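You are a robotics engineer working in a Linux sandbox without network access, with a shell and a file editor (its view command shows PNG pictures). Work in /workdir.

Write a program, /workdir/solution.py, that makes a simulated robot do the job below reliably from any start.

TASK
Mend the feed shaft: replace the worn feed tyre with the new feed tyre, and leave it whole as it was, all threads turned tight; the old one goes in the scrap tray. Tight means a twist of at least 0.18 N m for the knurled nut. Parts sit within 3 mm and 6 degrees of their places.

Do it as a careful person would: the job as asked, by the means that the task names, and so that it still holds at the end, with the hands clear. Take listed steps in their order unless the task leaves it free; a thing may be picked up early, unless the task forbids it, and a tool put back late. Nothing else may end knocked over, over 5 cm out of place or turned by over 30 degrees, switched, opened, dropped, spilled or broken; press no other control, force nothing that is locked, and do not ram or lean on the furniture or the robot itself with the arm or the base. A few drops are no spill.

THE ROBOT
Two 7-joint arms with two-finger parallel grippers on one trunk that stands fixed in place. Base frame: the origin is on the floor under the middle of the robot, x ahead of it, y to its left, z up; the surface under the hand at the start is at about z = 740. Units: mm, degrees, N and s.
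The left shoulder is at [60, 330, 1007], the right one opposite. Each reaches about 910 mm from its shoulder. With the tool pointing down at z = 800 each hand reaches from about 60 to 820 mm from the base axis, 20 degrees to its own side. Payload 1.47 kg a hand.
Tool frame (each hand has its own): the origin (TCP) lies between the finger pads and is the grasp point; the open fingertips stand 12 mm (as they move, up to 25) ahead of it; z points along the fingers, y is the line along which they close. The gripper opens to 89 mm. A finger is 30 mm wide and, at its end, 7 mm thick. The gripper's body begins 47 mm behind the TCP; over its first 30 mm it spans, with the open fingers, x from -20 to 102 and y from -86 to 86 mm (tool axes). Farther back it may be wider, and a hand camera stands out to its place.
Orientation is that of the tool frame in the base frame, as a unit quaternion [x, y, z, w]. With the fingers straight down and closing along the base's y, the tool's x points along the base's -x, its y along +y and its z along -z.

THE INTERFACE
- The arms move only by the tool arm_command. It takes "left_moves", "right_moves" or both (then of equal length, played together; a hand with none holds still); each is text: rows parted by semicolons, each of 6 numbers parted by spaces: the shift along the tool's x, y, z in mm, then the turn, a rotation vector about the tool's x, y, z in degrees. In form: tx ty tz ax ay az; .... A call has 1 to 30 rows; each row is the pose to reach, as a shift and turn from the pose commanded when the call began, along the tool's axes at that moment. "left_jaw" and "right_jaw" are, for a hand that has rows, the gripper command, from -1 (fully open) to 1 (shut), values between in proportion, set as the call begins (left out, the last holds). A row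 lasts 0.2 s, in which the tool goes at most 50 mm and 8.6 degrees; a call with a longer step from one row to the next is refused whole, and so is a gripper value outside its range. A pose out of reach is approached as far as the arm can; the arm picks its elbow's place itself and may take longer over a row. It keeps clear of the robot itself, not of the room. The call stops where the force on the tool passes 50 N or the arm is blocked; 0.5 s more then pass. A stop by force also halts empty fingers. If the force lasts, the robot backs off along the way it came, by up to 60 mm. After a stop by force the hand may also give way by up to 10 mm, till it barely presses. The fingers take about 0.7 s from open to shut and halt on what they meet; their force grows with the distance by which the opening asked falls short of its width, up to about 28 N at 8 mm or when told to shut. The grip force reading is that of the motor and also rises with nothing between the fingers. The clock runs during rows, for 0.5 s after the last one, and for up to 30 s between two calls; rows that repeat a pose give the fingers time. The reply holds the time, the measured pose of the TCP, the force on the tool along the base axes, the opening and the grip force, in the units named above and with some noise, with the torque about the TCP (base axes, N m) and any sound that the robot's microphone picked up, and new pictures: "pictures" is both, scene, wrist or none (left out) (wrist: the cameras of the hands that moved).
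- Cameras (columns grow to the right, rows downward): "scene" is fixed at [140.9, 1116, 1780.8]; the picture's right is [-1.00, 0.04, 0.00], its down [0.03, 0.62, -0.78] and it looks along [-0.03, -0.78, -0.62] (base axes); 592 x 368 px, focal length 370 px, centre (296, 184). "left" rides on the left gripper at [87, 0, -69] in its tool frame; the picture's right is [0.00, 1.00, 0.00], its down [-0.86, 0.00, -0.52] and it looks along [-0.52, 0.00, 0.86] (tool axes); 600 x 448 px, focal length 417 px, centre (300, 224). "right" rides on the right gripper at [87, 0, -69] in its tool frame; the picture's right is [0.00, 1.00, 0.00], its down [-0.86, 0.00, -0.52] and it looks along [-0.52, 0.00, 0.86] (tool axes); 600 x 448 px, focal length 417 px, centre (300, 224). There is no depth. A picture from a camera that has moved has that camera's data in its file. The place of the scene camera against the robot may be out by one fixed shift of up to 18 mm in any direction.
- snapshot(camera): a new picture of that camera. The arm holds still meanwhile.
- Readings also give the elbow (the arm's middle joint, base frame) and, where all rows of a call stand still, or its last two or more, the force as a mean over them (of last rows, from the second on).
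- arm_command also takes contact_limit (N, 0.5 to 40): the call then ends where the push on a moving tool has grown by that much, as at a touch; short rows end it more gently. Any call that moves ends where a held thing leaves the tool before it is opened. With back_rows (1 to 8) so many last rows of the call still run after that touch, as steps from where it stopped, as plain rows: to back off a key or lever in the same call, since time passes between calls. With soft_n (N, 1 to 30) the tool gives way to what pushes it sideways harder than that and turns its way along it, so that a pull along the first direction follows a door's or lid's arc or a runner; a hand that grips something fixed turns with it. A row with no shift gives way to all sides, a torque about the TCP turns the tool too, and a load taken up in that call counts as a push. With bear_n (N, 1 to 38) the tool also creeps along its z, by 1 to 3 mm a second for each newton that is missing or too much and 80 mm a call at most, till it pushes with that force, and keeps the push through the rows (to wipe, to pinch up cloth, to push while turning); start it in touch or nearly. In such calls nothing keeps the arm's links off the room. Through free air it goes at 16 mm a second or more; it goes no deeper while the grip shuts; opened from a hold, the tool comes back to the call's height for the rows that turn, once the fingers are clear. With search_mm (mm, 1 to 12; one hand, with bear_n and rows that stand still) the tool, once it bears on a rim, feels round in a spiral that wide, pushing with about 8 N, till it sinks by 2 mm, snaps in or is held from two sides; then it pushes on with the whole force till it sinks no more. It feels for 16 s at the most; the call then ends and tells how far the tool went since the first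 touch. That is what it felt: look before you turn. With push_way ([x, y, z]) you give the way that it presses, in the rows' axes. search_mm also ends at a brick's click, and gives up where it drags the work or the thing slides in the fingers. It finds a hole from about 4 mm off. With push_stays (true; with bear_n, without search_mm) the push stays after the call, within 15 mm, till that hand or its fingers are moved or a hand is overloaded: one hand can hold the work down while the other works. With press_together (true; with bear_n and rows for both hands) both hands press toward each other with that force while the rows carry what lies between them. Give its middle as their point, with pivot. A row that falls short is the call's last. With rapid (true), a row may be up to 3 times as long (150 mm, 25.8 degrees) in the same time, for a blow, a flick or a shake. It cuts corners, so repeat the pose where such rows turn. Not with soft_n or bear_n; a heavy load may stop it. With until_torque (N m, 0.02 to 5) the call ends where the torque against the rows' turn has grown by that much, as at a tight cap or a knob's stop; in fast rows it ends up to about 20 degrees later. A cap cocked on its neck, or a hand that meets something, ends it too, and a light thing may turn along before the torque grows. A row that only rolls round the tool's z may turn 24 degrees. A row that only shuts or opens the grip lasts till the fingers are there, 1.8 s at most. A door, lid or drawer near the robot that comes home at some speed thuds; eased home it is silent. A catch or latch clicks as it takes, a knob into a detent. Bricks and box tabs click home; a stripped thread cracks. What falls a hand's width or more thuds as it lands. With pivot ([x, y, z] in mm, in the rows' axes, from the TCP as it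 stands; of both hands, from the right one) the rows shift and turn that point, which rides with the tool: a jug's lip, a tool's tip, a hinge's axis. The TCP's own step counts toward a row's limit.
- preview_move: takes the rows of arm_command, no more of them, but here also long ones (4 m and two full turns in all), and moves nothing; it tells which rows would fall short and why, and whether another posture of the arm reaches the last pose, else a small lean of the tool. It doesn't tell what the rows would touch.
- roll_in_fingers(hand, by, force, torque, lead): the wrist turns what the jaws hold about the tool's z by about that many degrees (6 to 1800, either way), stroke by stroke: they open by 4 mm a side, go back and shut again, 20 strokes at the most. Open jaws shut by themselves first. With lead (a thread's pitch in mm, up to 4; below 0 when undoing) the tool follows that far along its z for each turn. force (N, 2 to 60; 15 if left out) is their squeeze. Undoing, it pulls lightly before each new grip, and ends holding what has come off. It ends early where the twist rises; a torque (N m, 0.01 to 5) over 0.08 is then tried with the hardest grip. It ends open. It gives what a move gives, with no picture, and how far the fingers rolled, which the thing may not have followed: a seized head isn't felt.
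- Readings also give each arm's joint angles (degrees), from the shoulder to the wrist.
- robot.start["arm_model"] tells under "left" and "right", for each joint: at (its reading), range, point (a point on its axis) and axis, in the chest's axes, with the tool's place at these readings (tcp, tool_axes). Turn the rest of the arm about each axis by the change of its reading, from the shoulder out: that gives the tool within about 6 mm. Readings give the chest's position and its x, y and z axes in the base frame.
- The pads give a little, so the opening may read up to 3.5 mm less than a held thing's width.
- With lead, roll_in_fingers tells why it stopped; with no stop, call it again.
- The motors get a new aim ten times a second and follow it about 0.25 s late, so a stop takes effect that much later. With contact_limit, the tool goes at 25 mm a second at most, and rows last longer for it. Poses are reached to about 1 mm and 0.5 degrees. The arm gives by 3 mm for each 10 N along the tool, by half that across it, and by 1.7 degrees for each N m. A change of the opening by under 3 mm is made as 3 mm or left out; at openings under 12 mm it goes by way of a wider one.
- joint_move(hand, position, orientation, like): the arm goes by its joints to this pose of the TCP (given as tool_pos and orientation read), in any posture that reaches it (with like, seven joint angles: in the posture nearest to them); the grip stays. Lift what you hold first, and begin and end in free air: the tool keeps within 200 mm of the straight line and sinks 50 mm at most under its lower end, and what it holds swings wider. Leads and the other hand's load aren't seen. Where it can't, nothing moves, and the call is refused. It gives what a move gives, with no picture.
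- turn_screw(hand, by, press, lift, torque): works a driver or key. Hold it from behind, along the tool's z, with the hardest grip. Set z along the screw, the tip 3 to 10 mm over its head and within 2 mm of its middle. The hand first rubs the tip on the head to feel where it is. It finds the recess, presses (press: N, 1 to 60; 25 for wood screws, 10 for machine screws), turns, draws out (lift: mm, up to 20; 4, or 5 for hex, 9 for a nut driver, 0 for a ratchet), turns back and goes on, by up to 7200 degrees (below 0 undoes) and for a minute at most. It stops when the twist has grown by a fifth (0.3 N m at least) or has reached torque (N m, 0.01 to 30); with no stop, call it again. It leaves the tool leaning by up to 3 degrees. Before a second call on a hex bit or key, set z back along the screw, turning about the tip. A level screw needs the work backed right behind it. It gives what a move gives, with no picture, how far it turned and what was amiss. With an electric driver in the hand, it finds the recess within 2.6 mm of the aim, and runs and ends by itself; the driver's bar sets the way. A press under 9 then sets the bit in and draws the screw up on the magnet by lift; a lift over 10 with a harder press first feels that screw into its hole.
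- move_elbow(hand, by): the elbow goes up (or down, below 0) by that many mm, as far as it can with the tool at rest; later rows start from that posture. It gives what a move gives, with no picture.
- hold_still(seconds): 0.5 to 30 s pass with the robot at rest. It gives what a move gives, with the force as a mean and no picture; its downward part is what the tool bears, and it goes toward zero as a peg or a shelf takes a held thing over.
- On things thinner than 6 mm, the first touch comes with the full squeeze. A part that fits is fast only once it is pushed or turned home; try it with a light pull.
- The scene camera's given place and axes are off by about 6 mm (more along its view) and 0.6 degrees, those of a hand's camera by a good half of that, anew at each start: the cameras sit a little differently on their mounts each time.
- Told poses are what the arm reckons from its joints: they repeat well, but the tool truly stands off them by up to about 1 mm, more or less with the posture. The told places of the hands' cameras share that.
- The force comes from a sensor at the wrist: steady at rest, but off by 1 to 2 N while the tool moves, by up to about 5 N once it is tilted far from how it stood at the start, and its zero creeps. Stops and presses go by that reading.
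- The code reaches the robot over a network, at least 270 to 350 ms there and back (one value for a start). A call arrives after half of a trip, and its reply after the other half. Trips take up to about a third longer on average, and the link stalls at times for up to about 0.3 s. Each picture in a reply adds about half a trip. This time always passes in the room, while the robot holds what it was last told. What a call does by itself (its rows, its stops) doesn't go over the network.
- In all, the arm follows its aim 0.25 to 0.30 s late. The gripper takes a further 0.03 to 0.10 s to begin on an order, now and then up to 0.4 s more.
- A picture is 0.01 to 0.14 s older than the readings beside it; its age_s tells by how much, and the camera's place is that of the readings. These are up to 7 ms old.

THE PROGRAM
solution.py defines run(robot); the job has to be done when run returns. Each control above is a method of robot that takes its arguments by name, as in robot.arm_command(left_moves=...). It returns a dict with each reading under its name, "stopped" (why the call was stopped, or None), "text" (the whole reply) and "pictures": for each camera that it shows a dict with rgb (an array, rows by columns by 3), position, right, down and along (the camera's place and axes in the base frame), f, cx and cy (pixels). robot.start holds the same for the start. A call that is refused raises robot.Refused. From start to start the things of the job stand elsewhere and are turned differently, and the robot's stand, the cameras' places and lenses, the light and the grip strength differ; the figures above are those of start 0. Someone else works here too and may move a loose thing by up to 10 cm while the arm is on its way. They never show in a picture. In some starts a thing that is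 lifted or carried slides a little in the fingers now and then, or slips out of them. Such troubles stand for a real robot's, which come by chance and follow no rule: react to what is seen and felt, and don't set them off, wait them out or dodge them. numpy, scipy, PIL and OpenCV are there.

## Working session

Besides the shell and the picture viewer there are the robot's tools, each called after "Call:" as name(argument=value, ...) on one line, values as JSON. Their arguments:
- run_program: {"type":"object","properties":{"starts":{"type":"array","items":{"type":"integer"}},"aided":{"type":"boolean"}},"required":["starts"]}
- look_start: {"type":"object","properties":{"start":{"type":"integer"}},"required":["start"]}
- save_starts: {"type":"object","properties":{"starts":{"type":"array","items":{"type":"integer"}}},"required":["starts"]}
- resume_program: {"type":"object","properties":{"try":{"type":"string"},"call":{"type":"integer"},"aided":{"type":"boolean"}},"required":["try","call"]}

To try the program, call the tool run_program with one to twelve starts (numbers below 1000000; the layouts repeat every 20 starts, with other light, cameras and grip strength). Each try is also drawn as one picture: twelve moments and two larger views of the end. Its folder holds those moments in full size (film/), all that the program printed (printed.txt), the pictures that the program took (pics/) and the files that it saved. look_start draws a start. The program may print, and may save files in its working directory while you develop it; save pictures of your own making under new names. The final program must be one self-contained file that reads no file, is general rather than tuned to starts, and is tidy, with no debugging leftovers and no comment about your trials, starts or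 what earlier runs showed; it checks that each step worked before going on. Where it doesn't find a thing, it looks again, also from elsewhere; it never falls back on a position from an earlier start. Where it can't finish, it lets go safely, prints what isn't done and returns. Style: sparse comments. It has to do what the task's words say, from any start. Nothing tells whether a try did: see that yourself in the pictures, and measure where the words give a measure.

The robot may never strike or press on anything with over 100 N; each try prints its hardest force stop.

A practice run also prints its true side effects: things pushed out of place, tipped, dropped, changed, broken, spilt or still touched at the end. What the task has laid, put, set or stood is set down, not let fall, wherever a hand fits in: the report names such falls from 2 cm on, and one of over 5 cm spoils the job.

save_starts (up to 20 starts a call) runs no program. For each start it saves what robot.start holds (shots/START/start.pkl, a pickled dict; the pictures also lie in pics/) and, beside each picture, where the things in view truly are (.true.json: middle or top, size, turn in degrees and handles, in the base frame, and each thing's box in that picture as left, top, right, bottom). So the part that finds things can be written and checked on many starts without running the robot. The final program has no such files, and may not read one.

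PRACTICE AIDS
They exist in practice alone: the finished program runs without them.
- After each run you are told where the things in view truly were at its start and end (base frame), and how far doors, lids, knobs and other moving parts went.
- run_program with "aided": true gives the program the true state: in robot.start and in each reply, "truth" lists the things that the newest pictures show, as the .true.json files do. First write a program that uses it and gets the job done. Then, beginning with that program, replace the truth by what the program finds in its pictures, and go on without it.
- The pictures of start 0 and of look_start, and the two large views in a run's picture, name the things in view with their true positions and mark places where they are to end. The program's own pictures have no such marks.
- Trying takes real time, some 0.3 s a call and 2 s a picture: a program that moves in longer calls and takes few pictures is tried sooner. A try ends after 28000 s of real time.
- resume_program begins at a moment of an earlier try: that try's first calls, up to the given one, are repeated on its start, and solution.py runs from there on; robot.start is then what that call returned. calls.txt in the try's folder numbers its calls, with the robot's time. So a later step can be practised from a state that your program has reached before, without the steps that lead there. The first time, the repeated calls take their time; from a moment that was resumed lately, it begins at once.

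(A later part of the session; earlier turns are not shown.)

View /workdir/v/a.png

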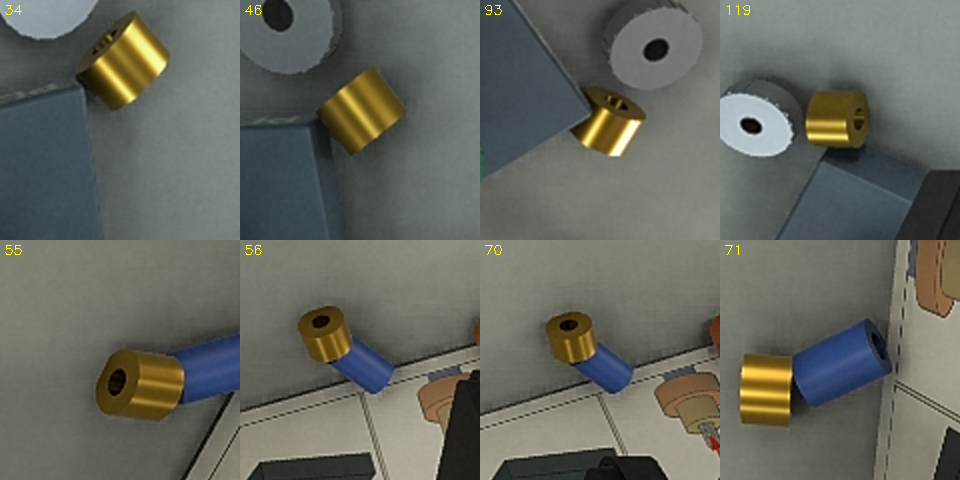

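```bash
cd /workdir && wc -l src/*.py && cat src/a_vision.py
```

```text
  561 src/a_vision.py
  248 src/b_arm.py
  636 src/c_job.py
 1445 total
"""Mends the feed shaft: strips it down to the worn tyre, fits the new one and builds it up again."""
from contextlib import suppress
from copy import copy
from functools import cached_property, partial
from itertools import chain, product
from typing import NamedTuple

import cv2
import numpy as np

UP = np.array([0.0, 0.0, 1.0])
TABLE = 740.0
SHAFT_TOP = TABLE + 147.0
CRUISE = SHAFT_TOP + 55.0       # TCP height for looking and for moving about
LOW = 34.0                      # parts are carried this far over the table
OPEN = 88.8
GAPE = 14.0                     # how much wider than a part the fingers open
TILTS = np.arange(-50.0, 31.0, 5.0)
CELL, BORDER = 60, 200          # pixels
PITCH = 1.25
THREAD = 7.5
TIGHT = 0.24

# Hue, saturation and value ranges, with the table as white.
COLOURS = {
    "orange": ((9, 30), (0.6, 1.0), (0.2, 9.0)),
    "brass": ((30, 62), (0.42, 1.0), (0.15, 9.0)),
    "blue": ((212, 245), (0.42, 1.0), (0.1, 9.0)),
    "green": ((115, 172), (0.22, 1.0), (0.08, 9.0)),
    "brown": ((8, 42), (0.2, 0.58), (0.1, 0.72)),
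    "red": ((-14, 9), (0.42, 1.0), (0.2, 9.0)),
    "slate": ((195, 230), (0.13, 0.38), (0.3, 0.95)),
    "table": ((-60, 300), (0.0, 0.085), (0.6, 1.4)),
}


def note(*words):
    pass


class Setback(Exception):
    """A step went wrong and may be tried again."""


def unit(v):
    return v / np.maximum(np.linalg.norm(v, axis=-1, keepdims=True), 1e-9)


def turn(degrees):
    return cv2.Rodrigues(np.radians(np.asarray(degrees, float)))[0]


def turn_of(matrix):
    return np.degrees(cv2.Rodrigues(matrix)[0].ravel())


def wrap(degrees):
    return (degrees + 180.0) % 360.0 - 180.0


def bearing(v):
    return np.degrees(np.arctan2(v[1], v[0]))


def apart(a, b):
    return np.hypot(a[0] - b[0], a[1] - b[1])


def grid(*axes):
    return np.stack(np.meshgrid(*axes, indexing="ij"), -1).reshape(-1, len(axes))


def span(half, step):
    return np.arange(-half, half + step / 2, step)


def finger_reach(width):
    """How far the fingertips stand ahead of the TCP at this opening."""
    return np.sqrt(55.0 ** 2 - (width / 2 - 8.9) ** 2) - 29.8


def finger_boxes(width):
    """The finger on the tool's +y side, as boxes in the tool frame."""
    tip, y = finger_reach(width), width / 2
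    return [np.array(box) for box in (([-15, y, -47], [15, y + 7, tip]),
                                      ([-15, y, -47], [15, y + 13, tip - 18]),
                                      ([-20, y, -77], [20, y + 41, tip - 50]))]


def behind_box(points, eye, low, high):
    way = eye - points + 1e-9
    a, b = (low - points) / way, (high - points) / way
    return np.maximum(np.minimum(a, b).max(1), 0) < np.minimum(np.maximum(a, b).min(1), 1)


def behind_cylinder(points, eye, radius, bottom, top):
    way = eye - points + 1e-9
    a, b = (bottom - points[:, 2]) / way[:, 2], (top - points[:, 2]) / way[:, 2]
    first, last = np.maximum(np.minimum(a, b), 0), np.minimum(np.maximum(a, b), 1)
    nearest = np.clip(-(points * way)[:, :2].sum(1) / (way[:, :2] ** 2).sum(1), first, last)
    return (first < last) & (np.linalg.norm((points + nearest[:, None] * way)[:, :2], axis=1) < radius)


class Frame(NamedTuple):
    """A place and an orientation."""
    p: np.ndarray
    R: np.ndarray = np.eye(3)

    def out(self, points):
        return points @ self.R.T + self.p

    def into(self, points):
        return (points - self.p) @ self.R

    def carry(self, other):
        return Frame(self.out(other.p), self.R @ other.R)

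    def holds(self, other):
        return Frame(self.into(other.p), self.R.T @ other.R)

    @property
    def lean(self):
        return np.degrees(np.arccos(np.clip(self.R[2, 2], -1, 1)))


class Body:
    """Coaxial cylinders (radius, bottom, top), further circles (radius, z) and a block under them.

    Covers are cylinders that only hide things.
    """

    def __init__(self, solids=(), circles=(), block=None, covers=()):
        self.solids, self.circles, self.block, self.covers = list(solids), list(circles), block, list(covers)

    def shows(self, points, eye):
        seen = np.ones(len(points), bool)
        for radius, bottom, top in self.solids + self.covers:
            seen &= ~behind_cylinder(points, eye, radius - 0.15, bottom + 0.15, top - 0.15)
        if self.block:
            x, y, z = self.block
            seen &= ~behind_box(points, eye, np.array([-x, -y, 0]) + 0.1, np.array([x, y, z]) - 0.1)
        return seen

    def edges(self, view, pose):
        """Points on the edges that face the camera, and the edges' directions."""
        eye = pose.into(view.eye.p)
        points, ways, lines = [], [], []
        for radius, z in self.circles + [(r, z) for r, *ends in self.solids for z in ends]:
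            a = np.linspace(0, 2 * np.pi, int(28 + 1.5 * radius), endpoint=False)
            if abs(eye[2] - z) < 0.06 * np.linalg.norm(eye):
                # Of a face seen edge-on only the near rim shows.
                inner = any(r > radius and bottom - 1 < z < top + 1 for r, bottom, top in self.solids)
                a = a[(np.cos(a) * eye[0] + np.sin(a) * eye[1] > radius) & (not inner)]
            points.append(np.c_[radius * np.cos(a), radius * np.sin(a), np.full_like(a, z)])
            ways.append(np.c_[-np.sin(a), np.cos(a), np.zeros_like(a)])
        for radius, bottom, top in self.solids:
            for side in (1, -1):
                a = np.arctan2(eye[1], eye[0]) + side * np.arccos(min(1, radius / (np.hypot(*eye[:2]) + 1e-6)))
                rim = radius * np.array([np.cos(a), np.sin(a), 0])
                lines.append((rim + bottom * UP, rim + top * UP, 2.5))
        if self.block:
            corners = np.array([[1, 1, 1], [-1, 1, 1], [-1, -1, 1], [1, -1, 1]]) * self.block
            lines += [(corners[i], corners[i - 1], 3.0) for i in range(4)]
        for a, b, step in lines:
            n = int(np.linalg.norm(b - a) / step) + 1
            points.append(a + np.outer((np.arange(n) + 0.5) / n, b - a))
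            ways.append(np.tile(unit(b - a), (n, 1)))
        points, ways = np.vstack(points), np.vstack(ways)
        seen = self.shows(points, eye)
        return pose.out(points[seen]), ways[seen] @ pose.R.T

    def outline(self, view, pose):
        """Those of the edges that are in the picture."""
        points, ways = self.edges(view, pose)
        seen = view.sees(points)
        return points[seen], ways[seen]


class Part(Body):
    """A ring of the stack, about its middle. seat is that middle's height on the shaft."""

    def __init__(self, name, colour, radius, height, seat, width, bore=4.45, hub=0.0, collar=None, spare=2.0):
        top = height / 2
        solids = [(radius, -top, top)]
        if collar:
            solids = [(collar[0], -top, collar[1] - top), (radius, collar[1] - top, top)]
        if hub:
            solids = [(hub, -top, top), (radius, 0.5 - top, top - 0.5)]
        super().__init__(solids, [(bore, -top), (bore, top)])
        self.name, self.colour, self.radius, self.height = name, colour, radius, height
        self.seat, self.width, self.collar = TABLE + seat, width, collar
        self.face = (max(bore, hub) + radius) / 2
        # Tyres sit deeper than the fingers are long, so the hand leans to let the shaft pass its body.
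        self.tilt = 30.0 if hub else 0.0
        self.spare = spare

    def depth(self, R):
        """How far the lowest point lies under the middle."""
        return max(r * np.hypot(R[0, 2], R[1, 2]) - z * R[2, 2] for r, *ends in self.solids for z in ends)

    def lean(self, R):
        """How far it is from standing the right way up."""
        return np.degrees(np.arccos(np.clip(R[2, 2] if self.collar else abs(R[2, 2]), -1, 1)))

    def hold(self, tilt, lying=False):
        """Where its middle goes in the tool frame, with the fingers reaching almost down to its support."""
        corner = np.array([15.0 * np.sign(tilt), 0.0, finger_reach(self.width)])
        room = self.radius - 2.0 if lying else self.height / 2 - self.spare
        ahead, _, up = Aim(UP, 0.0, tilt).R
        return corner + room * (up + ahead * (1.42 / np.tan(np.radians(2 * tilt)) if tilt else 0.0))

    def rims(self):
        return np.array([r * turn(UP * a)[0] + z * UP for r, *ends in self.solids for z in ends for a in range(0, 360, 20)])

    def threaded(self, z):
        """Its look with the shaft through it and its middle at this height."""
        if SHAFT_TOP < z + self.height / 2 + 2:
            return self
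        return Body(self.solids, covers=[(4.2, 0.0, SHAFT_TOP - z)])

    def coloured(self, view, pose, wall=True):
        """The share of its visible surface that has its colour."""
        a = np.linspace(0, 2 * np.pi, 24, endpoint=False)
        _, bottom, top = self.solids[-1]
        rings = [(self.face, top), (self.face, bottom)] + [(self.radius, bottom + 3), (self.radius, top - 3)] * wall
        points = np.vstack([np.c_[r * np.cos(a), r * np.sin(a), np.full_like(a, z)] for r, z in rings])
        points = pose.out(points[self.shows(points, pose.into(view.eye.p))])
        points = points[view.sees(points)]
        return view.sample(view.mask(self.colour), view.project(points)[None]).mean() if len(points) else 0.0


NUT = Part("knurled nut", "steel", 15.0, 15.0, 139.5, 28.0, bore=4.3, collar=(7.5, 5.0))
BUSH = Part("brass bush", "brass", 11.0, 15.0, 124.5, 20.4)
DISC = Part("guide disc", "orange", 18.0, 13.0, 110.5, 33.4, spare=1.7)
SPACER = Part("long spacer", "blue", 9.0, 26.0, 91.0, 16.4, spare=6.0)
WORN = Part("worn feed tyre", "brown", 19.8, 24.0, 66.0, 38.0, hub=12.0, spare=2.5)
NEW = Part("new feed tyre", "green", 20.0, 24.0, 66.0, 38.8, hub=12.0, spare=2.5)
PLATE = (44.45, 54.6, 21.7)
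TRAY = Body(block=(59.5, 59.5, 28.0))


def holder_body(stack, with_parts=False):
    """The holder about the middle of its foot. The parts on it have play, so they mostly just hide it."""
    parts = [(r, a + part.seat - TABLE, b + part.seat - TABLE) for part in stack for r, a, b in part.solids]
    fixed = [(23.0, 22.0, 40.0), (9.0, 40.0, 54.0)]
    if with_parts:
        return Body(parts, block=PLATE, covers=fixed)
    return Body([(4.0, 40.0, 145.0)], [(3.0, 147.0)], PLATE, fixed + parts)


class View:
    """A hand camera's picture, with the camera's mount corrected."""

    def __init__(self, picture, tool, width, mount, white=None):
        self.tool, self.width, self.f = tool, width, picture["f"]
        self.centre = np.array([picture["cx"], picture["cy"]]) - 0.5
        u, _, vt = np.linalg.svd(np.array([picture[k] for k in ("right", "down", "along")], float).T)
        self.told = Frame(np.array(picture["position"], float), u @ vt)
        self.remount(mount)
        image = cv2.GaussianBlur(picture["rgb"].astype(np.float32), (0, 0), 0.7)
        pixels = image[::4, ::4].reshape(-1, 3)
        bright = pixels.max(1)
        plain = (pixels.min(1) > 0.75 * bright) & (bright > np.percentile(bright, 40))
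        table = np.median(pixels[plain] if plain.any() else pixels, 0)
        self.white = table / table.mean() if white is None else white
        self.image = (image / (self.white * table.mean())).astype(np.float32)
        self.masks, self.screen = {}, None

    def remount(self, mount):
        self.eye = self.told.carry(Frame(mount[:3], turn(mount[3:])))

    def screened(self, body, pose):
        """The same view, with what lies behind this body taken as unseen."""
        view = copy(self)
        view.screen = body, pose
        return view

    def project(self, points):
        q = self.eye.into(points)
        return self.centre + self.f * q[..., :2] / np.maximum(q[..., 2:], 1)

    def at_height(self, pixels, z):
        flat = (np.asarray(pixels, float) - self.centre) / self.f
        way = np.concatenate([flat, np.ones_like(flat[..., :1])], -1) @ self.eye.R.T
        return self.eye.p + way * (z - self.eye.p[2]) / np.minimum(way[..., 2:], -1e-6)

    @staticmethod
    def sample(image, pixels):
        pixels = pixels.astype(np.float32)
        return cv2.remap(image, pixels[..., 0], pixels[..., 1], cv2.INTER_LINEAR, borderMode=cv2.BORDER_REPLICATE)

    def sees(self, points, margin=1.2):
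        """Which points lie in the picture and not behind a finger."""
        pixels = self.project(points)
        seen = ((pixels > 4) & (pixels < np.array(self.image.shape[1::-1]) - 5)).all(1)
        if self.screen:
            body, pose = self.screen
            seen &= body.shows(pose.into(points + 2 * UP), pose.into(self.eye.p))
        points, eye = self.tool.into(points), self.tool.into(self.eye.p)
        for side in ([1, 1, 1], [1, -1, 1]):
            for low, high in finger_boxes(self.width):
                seen &= ~behind_box(points * side, eye * side, low - margin, high + margin)
        return seen

    def normals(self, points, ways):
        pixels = self.project(points)
        along = unit(self.project(points + 0.2 * ways) - pixels)
        return pixels, along[:, ::-1] * [1, -1]

    @cached_property
    def tensor(self):
        gx, gy = (cv2.Sobel(self.image, cv2.CV_32F, *d, scale=0.125) for d in ((1, 0), (0, 1)))
        return cv2.GaussianBlur(np.dstack([(a * b).sum(2) for a, b in ((gx, gx), (gx, gy), (gy, gy))]), (0, 0), 0.8)

    @cached_property
    def edge_maps(self):
        """The strength of edges by the direction of their normal, in steps of 15 degrees, with a wide border."""
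        maps = [edge_strength(self.tensor, *turn(UP * angle)[:2, 0]) for angle in range(0, 180, 15)]
        return np.pad(np.array(maps, np.float32), ((0, 0), (BORDER, BORDER), (BORDER, BORDER)))

    @cached_property
    def hsv(self):
        hsv = cv2.cvtColor(cv2.GaussianBlur(self.image, (0, 0), 0.8), cv2.COLOR_RGB2HSV)
        hsv[..., 0] = (hsv[..., 0] + 60) % 360 - 60
        return hsv

    def mask(self, colour):
        if colour not in self.masks:
            if colour == "steel":
                found = self.steel()
            else:
                low, high = np.array(COLOURS[colour]).T
                found = ((self.hsv >= low) & (self.hsv <= high)).all(2)
            self.masks[colour] = found.astype(np.float32)
        return self.masks[colour]

    def steel(self):
        """Grey that is bluer than the table around it, or clearly lighter or darker."""
        small = np.clip(self.image[::4, ::4] * 150, 0, 255).astype(np.uint8)
        around = cv2.resize(cv2.medianBlur(small, 41), self.image.shape[1::-1]) / 150.0 + 0.01
        ratio = cv2.GaussianBlur(self.image, (0, 0), 1.5) / around
        level = ratio.mean(2)
        odd = (ratio[..., 2] - ratio[..., 0] > 0.025 * level) | (abs(level - 1) > 0.25)
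        return odd & (self.hsv[..., 1] < 0.16) & (self.hsv[..., 2] > 0.2)

    def blobs(self, colour, z):
        """Patches of a colour, as their outlines and areas on the level z."""
        mask = cv2.morphologyEx(self.mask(colour).astype(np.uint8), cv2.MORPH_CLOSE, np.ones((3, 3), np.uint8))
        mask = cv2.morphologyEx(mask, cv2.MORPH_OPEN, np.ones((3, 3), np.uint8))
        for contour in cv2.findContours(mask, cv2.RETR_EXTERNAL, cv2.CHAIN_APPROX_SIMPLE)[0]:
            hull = self.at_height(cv2.convexHull(contour)[:, 0], z)[:, :2].astype(np.float32)
            if len(hull) > 2 and 100 < hull[:, 0].mean() < 1000 and abs(hull[:, 1].mean()) < 800:
                yield hull, cv2.contourArea(hull)


def edge_strength(tensor, nx, ny):
    xx, xy, yy = np.moveaxis(tensor, -1, 0)
    across = np.maximum(nx * nx * xx + 2 * nx * ny * xy + ny * ny * yy, 0)
    along = np.maximum(xx + yy - across, 0)
    return np.tanh(np.maximum(np.sqrt(across) - 2 * np.sqrt(along), 0) / 0.025)


def edge_match(body, view, pose, shifts=np.zeros((1, 3))):
    """How well the picture's edges follow the body's outline, 0 to 1, for each shift of the pose."""
    points, ways = body.outline(view, pose)
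    if len(points) < 25:
        return np.zeros(len(shifts))
    tensor = view.sample(view.tensor, view.project(points + shifts[:, None]))
    return edge_strength(tensor, *view.normals(points, ways)[1].T).mean(1)


def best_match(body, view, poses, shifts, cost=0.0):
    """The best shift of each pose, best first, as (match, pose). cost is charged for each mm of shift."""
    found = []
    for pose in poses:
        match = edge_match(body, view, pose, shifts) - cost * np.linalg.norm(shifts, axis=1)
        found.append((match.max(), Frame(pose.p + shifts[match.argmax()], pose.R)))
    return sorted(found, key=lambda item: -item[0])


def nearest_edges(view, points, ways, window):
    """For each point the offset to the picture's edge along its normal, that normal and a weight."""
    pixels, normals = view.normals(points, ways)
    steps = span(np.ceil(window) + 1, 0.5)
    line = pixels[:, None] + steps[:, None] * normals[:, None]
    profile = sum(view.sample(view.image, line + k * normals[:, None, ::-1] * [1, -1]) for k in (-1, 0, 1)) / 3
    slope = np.linalg.norm(profile[:, 2:] - profile[:, :-2], axis=2)
    before, here, after, steps = slope[:, :-2], slope[:, 1:-1], slope[:, 2:], steps[2:-2]
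    merit = (here > before) * (here >= after) * np.sqrt(here) * np.exp(-0.5 * (steps / (0.6 * window)) ** 2)
    at = np.arange(len(points)), merit.argmax(1)
    fine = 0.25 * (before[at] - after[at]) / np.minimum(before[at] - 2 * here[at] + after[at], -1e-9)
    weights = np.clip((here[at] - 0.015) / 0.06, 0, 1) * (merit[at] > 0)
    return steps[at[1]] + np.clip(fine, -0.5, 0.5), normals, weights


def refine(body, views, pose, slack, axes=np.eye(3), windows=(4, 3, 2, 2), mount=None):
    """Fits a pose to the edges. slack: how far it may shift along and turn about the axes.

    A given mount of the camera is fitted along with it, in place.
    """
    slack = np.r_[slack, (4, 4, 8, 0.6, 0.6, 0.6) if mount is not None else np.zeros(6)] + 1e-6
    moved = np.r_[np.zeros(6), mount if mount is not None else np.zeros(6)]
    for window in windows:
        rows, offsets, weights = [], [], []
        for view in views:
            points, ways = body.outline(view, pose)
            if len(points) < 12:
                continue
            offset, normals, weight = nearest_edges(view, points, ways, window)
            q = view.eye.into(points)
            slope = np.c_[normals, -(normals * q[:, :2]).sum(1) / q[:, 2]] * (view.f / q[:, 2:])
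            pull = slope @ view.eye.R.T
            rows.append(np.c_[pull @ axes, np.radians(np.cross(points - pose.p, pull)) @ axes,
                              -slope, -np.radians(np.cross(q, slope))])
            offsets.append(offset)
            weights.append(weight)
        if not rows:
            break
        rows, offsets, weights = np.vstack(rows), np.concatenate(offsets), np.concatenate(weights)
        step = np.zeros(12)
        for scale in window * np.array([2, 0.6, 0.4, 0.3, 0.25, 0.25]):
            w = weights / (1 + ((rows @ step - offsets) / scale) ** 2) / window ** 2
            step = np.linalg.solve(rows.T * w @ rows + np.diag(slack ** -2), rows.T * w @ offsets - moved / slack ** 2)
        moved += step
        pose = Frame(pose.p + axes @ step[:3], turn(axes @ step[3:6]) @ pose.R)
        if mount is not None:
            mount[:] = moved[6:]
            for view in views:
                view.remount(mount)
    return pose


def find_block(body, view, colour, plausible=lambda pose: True):
    """Finds the holder's plate or the tray by colour and size."""
    x, y, z = body.block
    found = []
    for hull, area in view.blobs(colour, TABLE + z):
        if 0.55 < area / (4 * x * y) < 1.8:
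            middle, _, angle = cv2.minAreaRect(hull)
            poses = [Frame(np.array([*middle, TABLE]), turn(UP * (angle + quarter + off)))
                     for quarter in (0, 90) for off in span(9, 3)]
            pose = best_match(body, view, poses, grid(span(20, 2), span(20, 2), [0]))[0][1]
            pose = refine(body, [view], pose, (5, 5, 4, 0, 0, 5))
            if plausible(pose):
                found.append((edge_match(body, view, pose)[0], Frame(np.array([*pose.p[:2], TABLE]), pose.R)))
    match, pose = max(found, key=lambda item: item[0], default=(0, None))
    return pose if match > 0.55 else None


def likeness(part, view, pose):
    """How much the picture looks like the part at this pose, 0 to 1."""
    shown = view.sees(part.edges(view, pose)[0]).mean()
    colour = 1.0 if part is NUT else 0.3 + 1.2 * part.coloured(view, pose)
    return edge_match(part, view, pose)[0] * min(1.0, colour) * min(1.0, shown / 0.7)


def fit_loose(part, views, pose):
    """Refines a loose part's pose; one that may just stand or lie is fitted as that. Returns its likeness too."""
    def rated(pose):
        return np.mean([likeness(part, view, pose) for view in views]), pose

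    pose = refine(part, views, pose, (5, 5, 5, 12, 12, 12), windows=(4, 3, 3, 2, 2))
    lean, axis = part.lean(pose.R), pose.R[:, 2] * (1 if part.collar or pose.lean < 90 else -1)
    free = rated(Frame(pose.p, leaning(lean, bearing(axis))))
    off = abs(lean - 90 * round(lean / 90))
    if off > 22:
        return free
    pose = refine(part, views, Frame(pose.p, leaning(90 * round(lean / 90), bearing(axis))), (4, 4, 4, 0, 0, 5), windows=(3, 2, 2))
    rest = TABLE + part.depth(pose.R)
    # A single picture tells the height only by the part's size.
    doubt = 3.0 + (len(views) == 1) * np.sum((pose.p - views[0].eye.p) ** 2) / (2 * views[0].f * part.radius)
    if abs(pose.p[2] - rest) < doubt:
        pose = Frame(views[-1].at_height(views[-1].project(pose.p), rest), pose.R)
        pose = refine(part, views, pose, (3, 3, 0, 0, 0, 5), windows=(2, 2))
    square = rated(pose)
    return square if off < 7 or square[0] > free[0] - 0.05 else free


def leaning(lean, heading):
    return turn(UP * heading) @ turn([0, lean, 0])


def scan(part, view, pixel):
    """For each way in which the part may rest, where it best matches the edges in the cell round this pixel."""
    leans = [(0, 1), (22, 6), (45, 10), (68, 14), (90, 24)] + [(112, 14), (135, 10), (158, 6), (180, 1)] * bool(part.collar)
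    for lean, count in leans:
        for heading in np.arange(count) * 360 / count:
            R = leaning(lean, heading)
            z = TABLE + 8 + part.depth(R)
            pixels, normals = view.normals(*part.edges(view, Frame(view.at_height(pixel, z), R)))
            corners = np.clip(np.round(pixels).astype(int) + BORDER - CELL // 2, 0, None)
            kinds = np.round(bearing(normals.T) / 15).astype(int) % 12
            match = sum(view.edge_maps[k, y:y + CELL, x:x + CELL] for k, (x, y) in zip(kinds, corners)) / len(kinds)
            _, best, _, place = cv2.minMaxLoc(match)
            yield best, Frame(view.at_height(pixel + place - CELL // 2, z), R)


def guesses(part, view, plausible):
    """Poses at which the picture may show the part, best first."""
    cue = view.mask(part.colour) + view.mask("slate") * (part is NUT)
    found = []
    for x, y in grid(*(range(0, size - 10, CELL) for size in cue.shape[::-1])):
        pixel = np.array([x, y]) + CELL // 2
        if cue[y:y + CELL, x:x + CELL].sum() > 40 and plausible(view.at_height(pixel, TABLE + 20), 45):
            best = sorted(scan(part, view, pixel), key=lambda item: -item[0])[:12]
            found += [(likeness(part, view, pose), pose) for _, pose in best if plausible(pose.p, 10)]
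    poses = []
    for match, pose in sorted(found, key=lambda item: -item[0]):
        rivals = [other for other in poses if apart(other.p, pose.p) < 12]
        if match > 0.3 and len(rivals) < 4 and all(part.lean(other.R.T @ pose.R) > 20 for other in rivals):
            poses.append(pose)
    return poses[:14]


def find_standing(part, view, expected):
    """The pose of a part that stands on the table near where it is expected, or None."""
    start = Frame(np.array([*expected.p[:2], TABLE + part.height / 2]))
    match, pose = fit_loose(part, [view], best_match(part, view, [start], grid(span(12, 1), span(12, 1), [0]))[0][1])
    return pose if match > 0.62 and apart(pose.p, start.p) < 20 and pose.lean < 1 and abs(pose.p[2] - start.p[2]) < 0.1 else None


def find_again(part, views, pose, depth):
    """Fits a part that the first view shows at the pose, give or take the depth, to all views. Returns its likeness too."""
    ray = unit(pose.p - views[0].eye.p)
    shifts = grid(span(2, 1), span(2, 1), span(depth, 1)) @ np.array([[1, 0, 0], [0, 1, 0], ray])
    match, pose = best_match(part, views[-1], [pose], shifts)[0]
    return fit_loose(part, views, pose) if match > 0.25 else (0.0, pose)


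def find_in_hand(part, view, grip):
    """Where the part now sits in the tool frame, given where it last sat; None if it isn't seen there."""
    axes, last = view.tool.R, view.tool.carry(grip)

    def merit(pose):
        explained = (edge_match(part, view, pose)[0] - 0.3) * min(len(part.outline(view, pose)[0]) / 110, 1)
        return explained - 0.012 * np.linalg.norm(pose.p - last.p) - 0.008 * last.holds(pose).lean

    poses = [Frame(last.p, turn(axes[:, 1] * a) @ last.R) for a in span(24, 6)]
    shifts = grid(span(12, 0.75), [0], span(12, 0.75)) @ axes.T
    starts = [start for _, start in best_match(part, view, poses, shifts, 0.015)]
    starts = [last] + sorted(starts, key=merit)[-3:]
    pose = max((refine(part, [view], start, (4, 0.5, 4, 0.5, 8, 0), axes, (4, 3, 3, 2, 2, 2)) for start in starts), key=merit)
    note("in hand", part.name, view.tool.into(pose.p), view.tool.into(pose.p) - grip.p, last.holds(pose).lean, edge_match(part, view, pose)[0])
    return view.tool.holds(pose) if edge_match(part, view, pose)[0] > 0.5 else None


def gap_on_shaft(part, view, holder):
    """How far over its seat the part sits on the shaft; None if it isn't seen there."""
    def at(z):
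        return Frame(np.array([*holder.p[:2], z]))

    def merit(pose):
        colour = 1.0 if part is NUT else min(1.0, 2 * part.coloured(view, pose, wall=False))
        return edge_match(part.threaded(pose.p[2]), view, pose)[0] * colour

    pose = max(map(at, np.arange(part.seat - 2, SHAFT_TOP + part.height / 2 + 1, 1.0)), key=merit)
    play = 0.0 if part is NUT else 0.15
    axes = turn(UP * bearing(view.eye.p - holder.p))
    pose = refine(part.threaded(pose.p[2]), [view], pose, (play, 0.6, 2, 0, 0, 0), axes, (3, 2, 2))
    note("gap", part.name, pose.p[2] - part.seat, merit(pose))
    return pose.p[2] - part.seat if merit(pose) > 0.55 else None
```

```bash
cd /workdir && cat src/b_arm.py
```

```text
class Aim(NamedTuple):
    """A pose of the TCP. At yaw 0 the camera faces the robot; a positive tilt dips the camera."""
    p: np.ndarray
    yaw: float
    tilt: float = 0.0

    @property
    def R(self):
        return turn(UP * self.yaw) @ turn([0, -self.tilt, 0]) @ np.diag([-1.0, 1.0, -1.0])

    @property
    def frame(self):
        return Frame(self.p, self.R)

    def shifted(self, by):
        return self._replace(p=self.p + by)

    def at_height(self, z):
        return self._replace(p=np.array([*self.p[:2], z]))


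def aim_for(point, in_tool, yaw, tilt=0.0):
    """The aim that brings a point of the tool frame to a point of the room."""
    aim = Aim(np.asarray(point, float), yaw, tilt)
    return aim.shifted(-aim.R @ in_tool)


class Grasp(NamedTuple):
    """Where a part's middle goes in the tool frame, how the hand is turned, and the opening on the part."""
    point: np.ndarray
    yaw: float
    tilt: float
    width: float
    gape: float = GAPE

    def aim(self, pose):
        return aim_for(pose.p, self.point, self.yaw, self.tilt)


def hand_hull(width):
    """Points on the outside of the hand and the wrist, in the tool frame."""
    boxes = [box * side for box in finger_boxes(width) for side in ([1, 1, 1], [1, -1, 1])]
    boxes += [([-20, -45, -100], [102, 45, -47]), ([-45, -50, -170], [45, 50, -90]), ([-65, -65, -300], [65, 65, -180])]
    points = []
    for low, high in boxes:
        inside = grid(*(np.linspace(a, b, int(abs(b - a) / 8) + 2) for a, b in zip(low, high)))
        points.append(inside[((inside == low) | (inside == high)).any(1)])
    return np.vstack(points)


class Arm:
    def __init__(self, robot, side):
        self.robot, self.side = robot, side
        self.sign = 1 if side == "left" else -1
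        self.shoulder = np.array([60.0, 330.0 * self.sign])
        self.mount, self.white, self.calibrated, self.strained = np.zeros(6), None, False, False
        self.held = self.held_width = self.seen = self.correction = None
        self.read(robot.start)
        self.resync()
        self.first_view = self.view(robot.start["pictures"][side])
        self.white = self.first_view.white

    def read(self, reply):
        x, y, z, w = reply[self.side + "_orientation"]
        half = np.array([x, y, z])
        R = turn(unit(half) * 2 * np.degrees(np.arctan2(np.linalg.norm(half), w)))
        self.tool = Frame(np.array(reply[self.side + "_tool_pos"], float), R)
        self.force = np.array(reply[self.side + "_wrist_force"], float)
        self.twist = reply[self.side + "_wrist_torque"][2]
        self.width = reply[self.side + "_grip_width"]
        self.joints = reply[self.side + "_joint angles"]
        self.wrist = self.joints[6]
        return reply

    def resync(self):
        """Takes the measured pose for the commanded one. The yaw counts whole turns, as the wrist does."""
        R = self.tool.R
        yaw = bearing([R[1, 1], -R[0, 1]])
        tilt = np.degrees(np.arctan2(-R[2, 0], -R[2, 2]))
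        near = self.azimuth(self.tool.p) + self.sign * (180 + self.wrist)
        self.aim = Aim(self.tool.p, near + wrap(yaw - near), tilt)
        self.commanded = self.tool

    def azimuth(self, point):
        return bearing(point[:2] - self.shoulder)

    def yaw_at(self, point, yaw=None):
        """The given yaw as the wrist can have it there; by default an easy one."""
        middle = self.azimuth(point) + 180 * self.sign
        return middle - 140 * self.sign if yaw is None else middle + wrap(yaw - middle)

    def over(self, point, z=CRUISE, reach=660.0):
        """An upright aim over the point, or as near to that as the arm gets."""
        way = np.asarray(point[:2]) - self.shoulder
        xy = self.shoulder + unit(way) * np.clip(np.linalg.norm(way), 260.0, reach)
        return Aim(np.array([*xy, z]), self.yaw_at(xy))

    def steps(self, path, step, swing):
        aims, a = [], self.aim
        for b in path:
            angle = np.hypot(b.yaw - a.yaw, b.tilt - a.tilt)
            n = int(max(np.linalg.norm(b.p - a.p) / step, angle / swing) + 0.999) or 1
            aims += [Aim(*(u + (v - u) * k / n for u, v in zip(a, b))) for k in range(1, n + 1)]
            a = b
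        return aims

    def rows(self, rows):
        return {self.side + "_moves": "; ".join(" ".join(f"{v:.3f}" for v in row) for row in rows)}

    def rows_to(self, aims):
        return self.rows([np.r_[self.commanded.into(a.p), turn_of(self.commanded.R.T @ a.R)] for a in aims])

    def reaches(self, *path):
        try:
            reply = self.robot.preview_move(**self.rows_to(self.steps(path, 400.0, 45.0)))
        except self.robot.Refused:
            return False
        return "fall short" not in reply["text"]

    def command(self, rows, width=None, **options):
        if width is not None:
            options[self.side + "_jaw"] = float(np.clip(1 - width / 44.4, -1, 1))
        try:
            return self.read(self.robot.arm_command(**rows, **options))
        except self.robot.Refused as why:
            self.resync()
            raise Setback(f"a move was refused: {why}") from why

    def check_grip(self):
        if self.held and abs(self.width - self.held_width) > 3.5:
            part, self.held = self.held, None
            self.resync()
            raise Setback(f"the {part.name} slipped out of the fingers")

    def move(self, *path, step=32.0, width=None, touch=None):
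        """Goes through the aims. With touch (N) it ends at a contact, and tells whether it did."""
        aims = self.steps(path, step, 7.5)
        options = {"contact_limit": touch} if touch else {}
        while aims:
            n = max(k for k in range(1, 31) if k <= len(aims) and
                    all(abs(a.yaw - self.aim.yaw) + abs(a.tilt - self.aim.tilt) < 165 for a in aims[:k]))
            chunk, aims = aims[:n], aims[n:]
            reply = self.command(self.rows_to(chunk), width, **options)
            self.check_grip()
            if touch and "as much as was asked" in (reply["stopped"] or ""):
                way = unit(chunk[-1].p - self.aim.p)
                self.aim = chunk[-1]._replace(p=self.aim.p + way * ((self.tool.p - self.aim.p) @ way))
                self.commanded = self.aim.frame
                return True
            self.arrive(chunk[-1], reply)
        return False

    def arrive(self, aim, reply):
        miss, twist = self.tool.p - aim.p, turn_of(self.tool.R @ aim.R.T)
        if reply["stopped"] or np.linalg.norm(miss) > 6 or np.linalg.norm(twist) > 4:
            self.resync()
            self.strained = True
            raise Setback(f"the {self.side} arm fell short of its aim: {reply['stopped'] or 'out of reach'}")
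        # Rows are relative, so a lasting miss in free air is an error in the reckoned command.
        share = 0.35 * (np.linalg.norm(self.force) < 3)
        self.aim, self.commanded = aim, Frame(aim.p + share * miss, turn(share * twist) @ aim.R)

    def jaw(self, width):
        self.command(self.rows([np.zeros(6)]), width)

    def release(self):
        self.held = None
        self.jaw(self.width + GAPE)

    def settle(self, aim, within):
        for _ in range(4):
            self.move(aim, step=15.0)
            if apart(self.tool.p, aim.p) < within:
                break

    def roll(self, degrees, rise, width, swing=23.0, **options):
        """Sets the jaws, then turns about the upright tool (to the left above 0). Tells whether the twist stopped it."""
        n = int(abs(degrees) / swing) + 1
        rows = [np.array([0, 0, -rise, 0, 0, -degrees]) * k / n for k in range(n + 1)]
        reply = self.command(self.rows(rows), width, **options)
        if reply["stopped"]:
            self.resync()
            return True
        self.arrive(Aim(self.aim.p + rise * UP, self.aim.yaw + degrees), reply)
        return False

    def press(self, shifts, **options):
        """Bears down lightly while going through sideways shifts."""
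        rows = [np.r_[shift @ self.commanded.R, 0, 0, 0] for shift in shifts]
        self.command(self.rows(rows), push_way=list(-self.commanded.R[2]), **options)
        self.check_grip()
        self.aim = self.aim._replace(p=self.tool.p)
        self.commanded = self.aim.frame

    @property
    def grip(self):
        """The held part's pose in the tool frame."""
        return self.seen.carry(self.correction)

    def regard(self, view):
        """Follows a slide of the held part; tells whether it is seen."""
        seen = find_in_hand(self.held, view, self.seen)
        self.seen = seen or self.seen
        return seen is not None

    def underside(self):
        return self.tool.out(self.grip.p)[2] - self.held.height / 2

    def view(self, picture):
        return View(picture, self.tool, self.width, self.mount, self.white)

    def look(self):
        return self.view(self.robot.snapshot(camera=self.side)["pictures"][self.side])

    def refold(self):
        """Goes high over the table and takes an easy posture there, with the elbow out."""
        home = self.over(self.aim.p, TABLE + 310, reach=480.0)
        with suppress(Setback):
            self.move(self.aim._replace(p=home.p), step=45.0)
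        half, side = np.radians(home.yaw) / 2, self.sign
        like = [self.azimuth(home.p) + 70 * side, 45, -90 * side, 100, 45 * side, 85, -110]
        with suppress(self.robot.Refused):
            self.read(self.robot.joint_move(hand=self.side, position=list(home.p), like=like,
                                            orientation=[-np.sin(half), np.cos(half), 0.0, 0.0]))
        self.resync()
        self.strained = False

    def rise(self):
        """Lifts the empty hand to where it may move about, and sets it upright."""
        with suppress(Setback):
            if self.aim.p[2] < CRUISE - 5:
                self.move(self.aim.at_height(CRUISE))
        if self.aim.p[2] < SHAFT_TOP + 25:
            self.move(self.aim._replace(p=self.over(self.aim.p, reach=600.0).p))
        with suppress(Setback):
            if abs(self.aim.tilt) > 3:
                self.move(Aim(self.over(self.aim.p, self.aim.p[2]).p, self.aim.yaw))
        shoulder, _, upper_arm, _, forearm, bend, _ = self.joints
        if self.strained or max(abs(shoulder), abs(upper_arm) - 20, abs(forearm) + 15) > 120 or bend < 0:
            self.refold()

    def park(self):
        rest = np.array([250.0, 520.0 * self.sign, 1080.0])
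        if np.linalg.norm(self.aim.p - rest) > 10:
            self.rise()
            self.move(Aim(rest, self.yaw_at(rest)), step=45.0)
```

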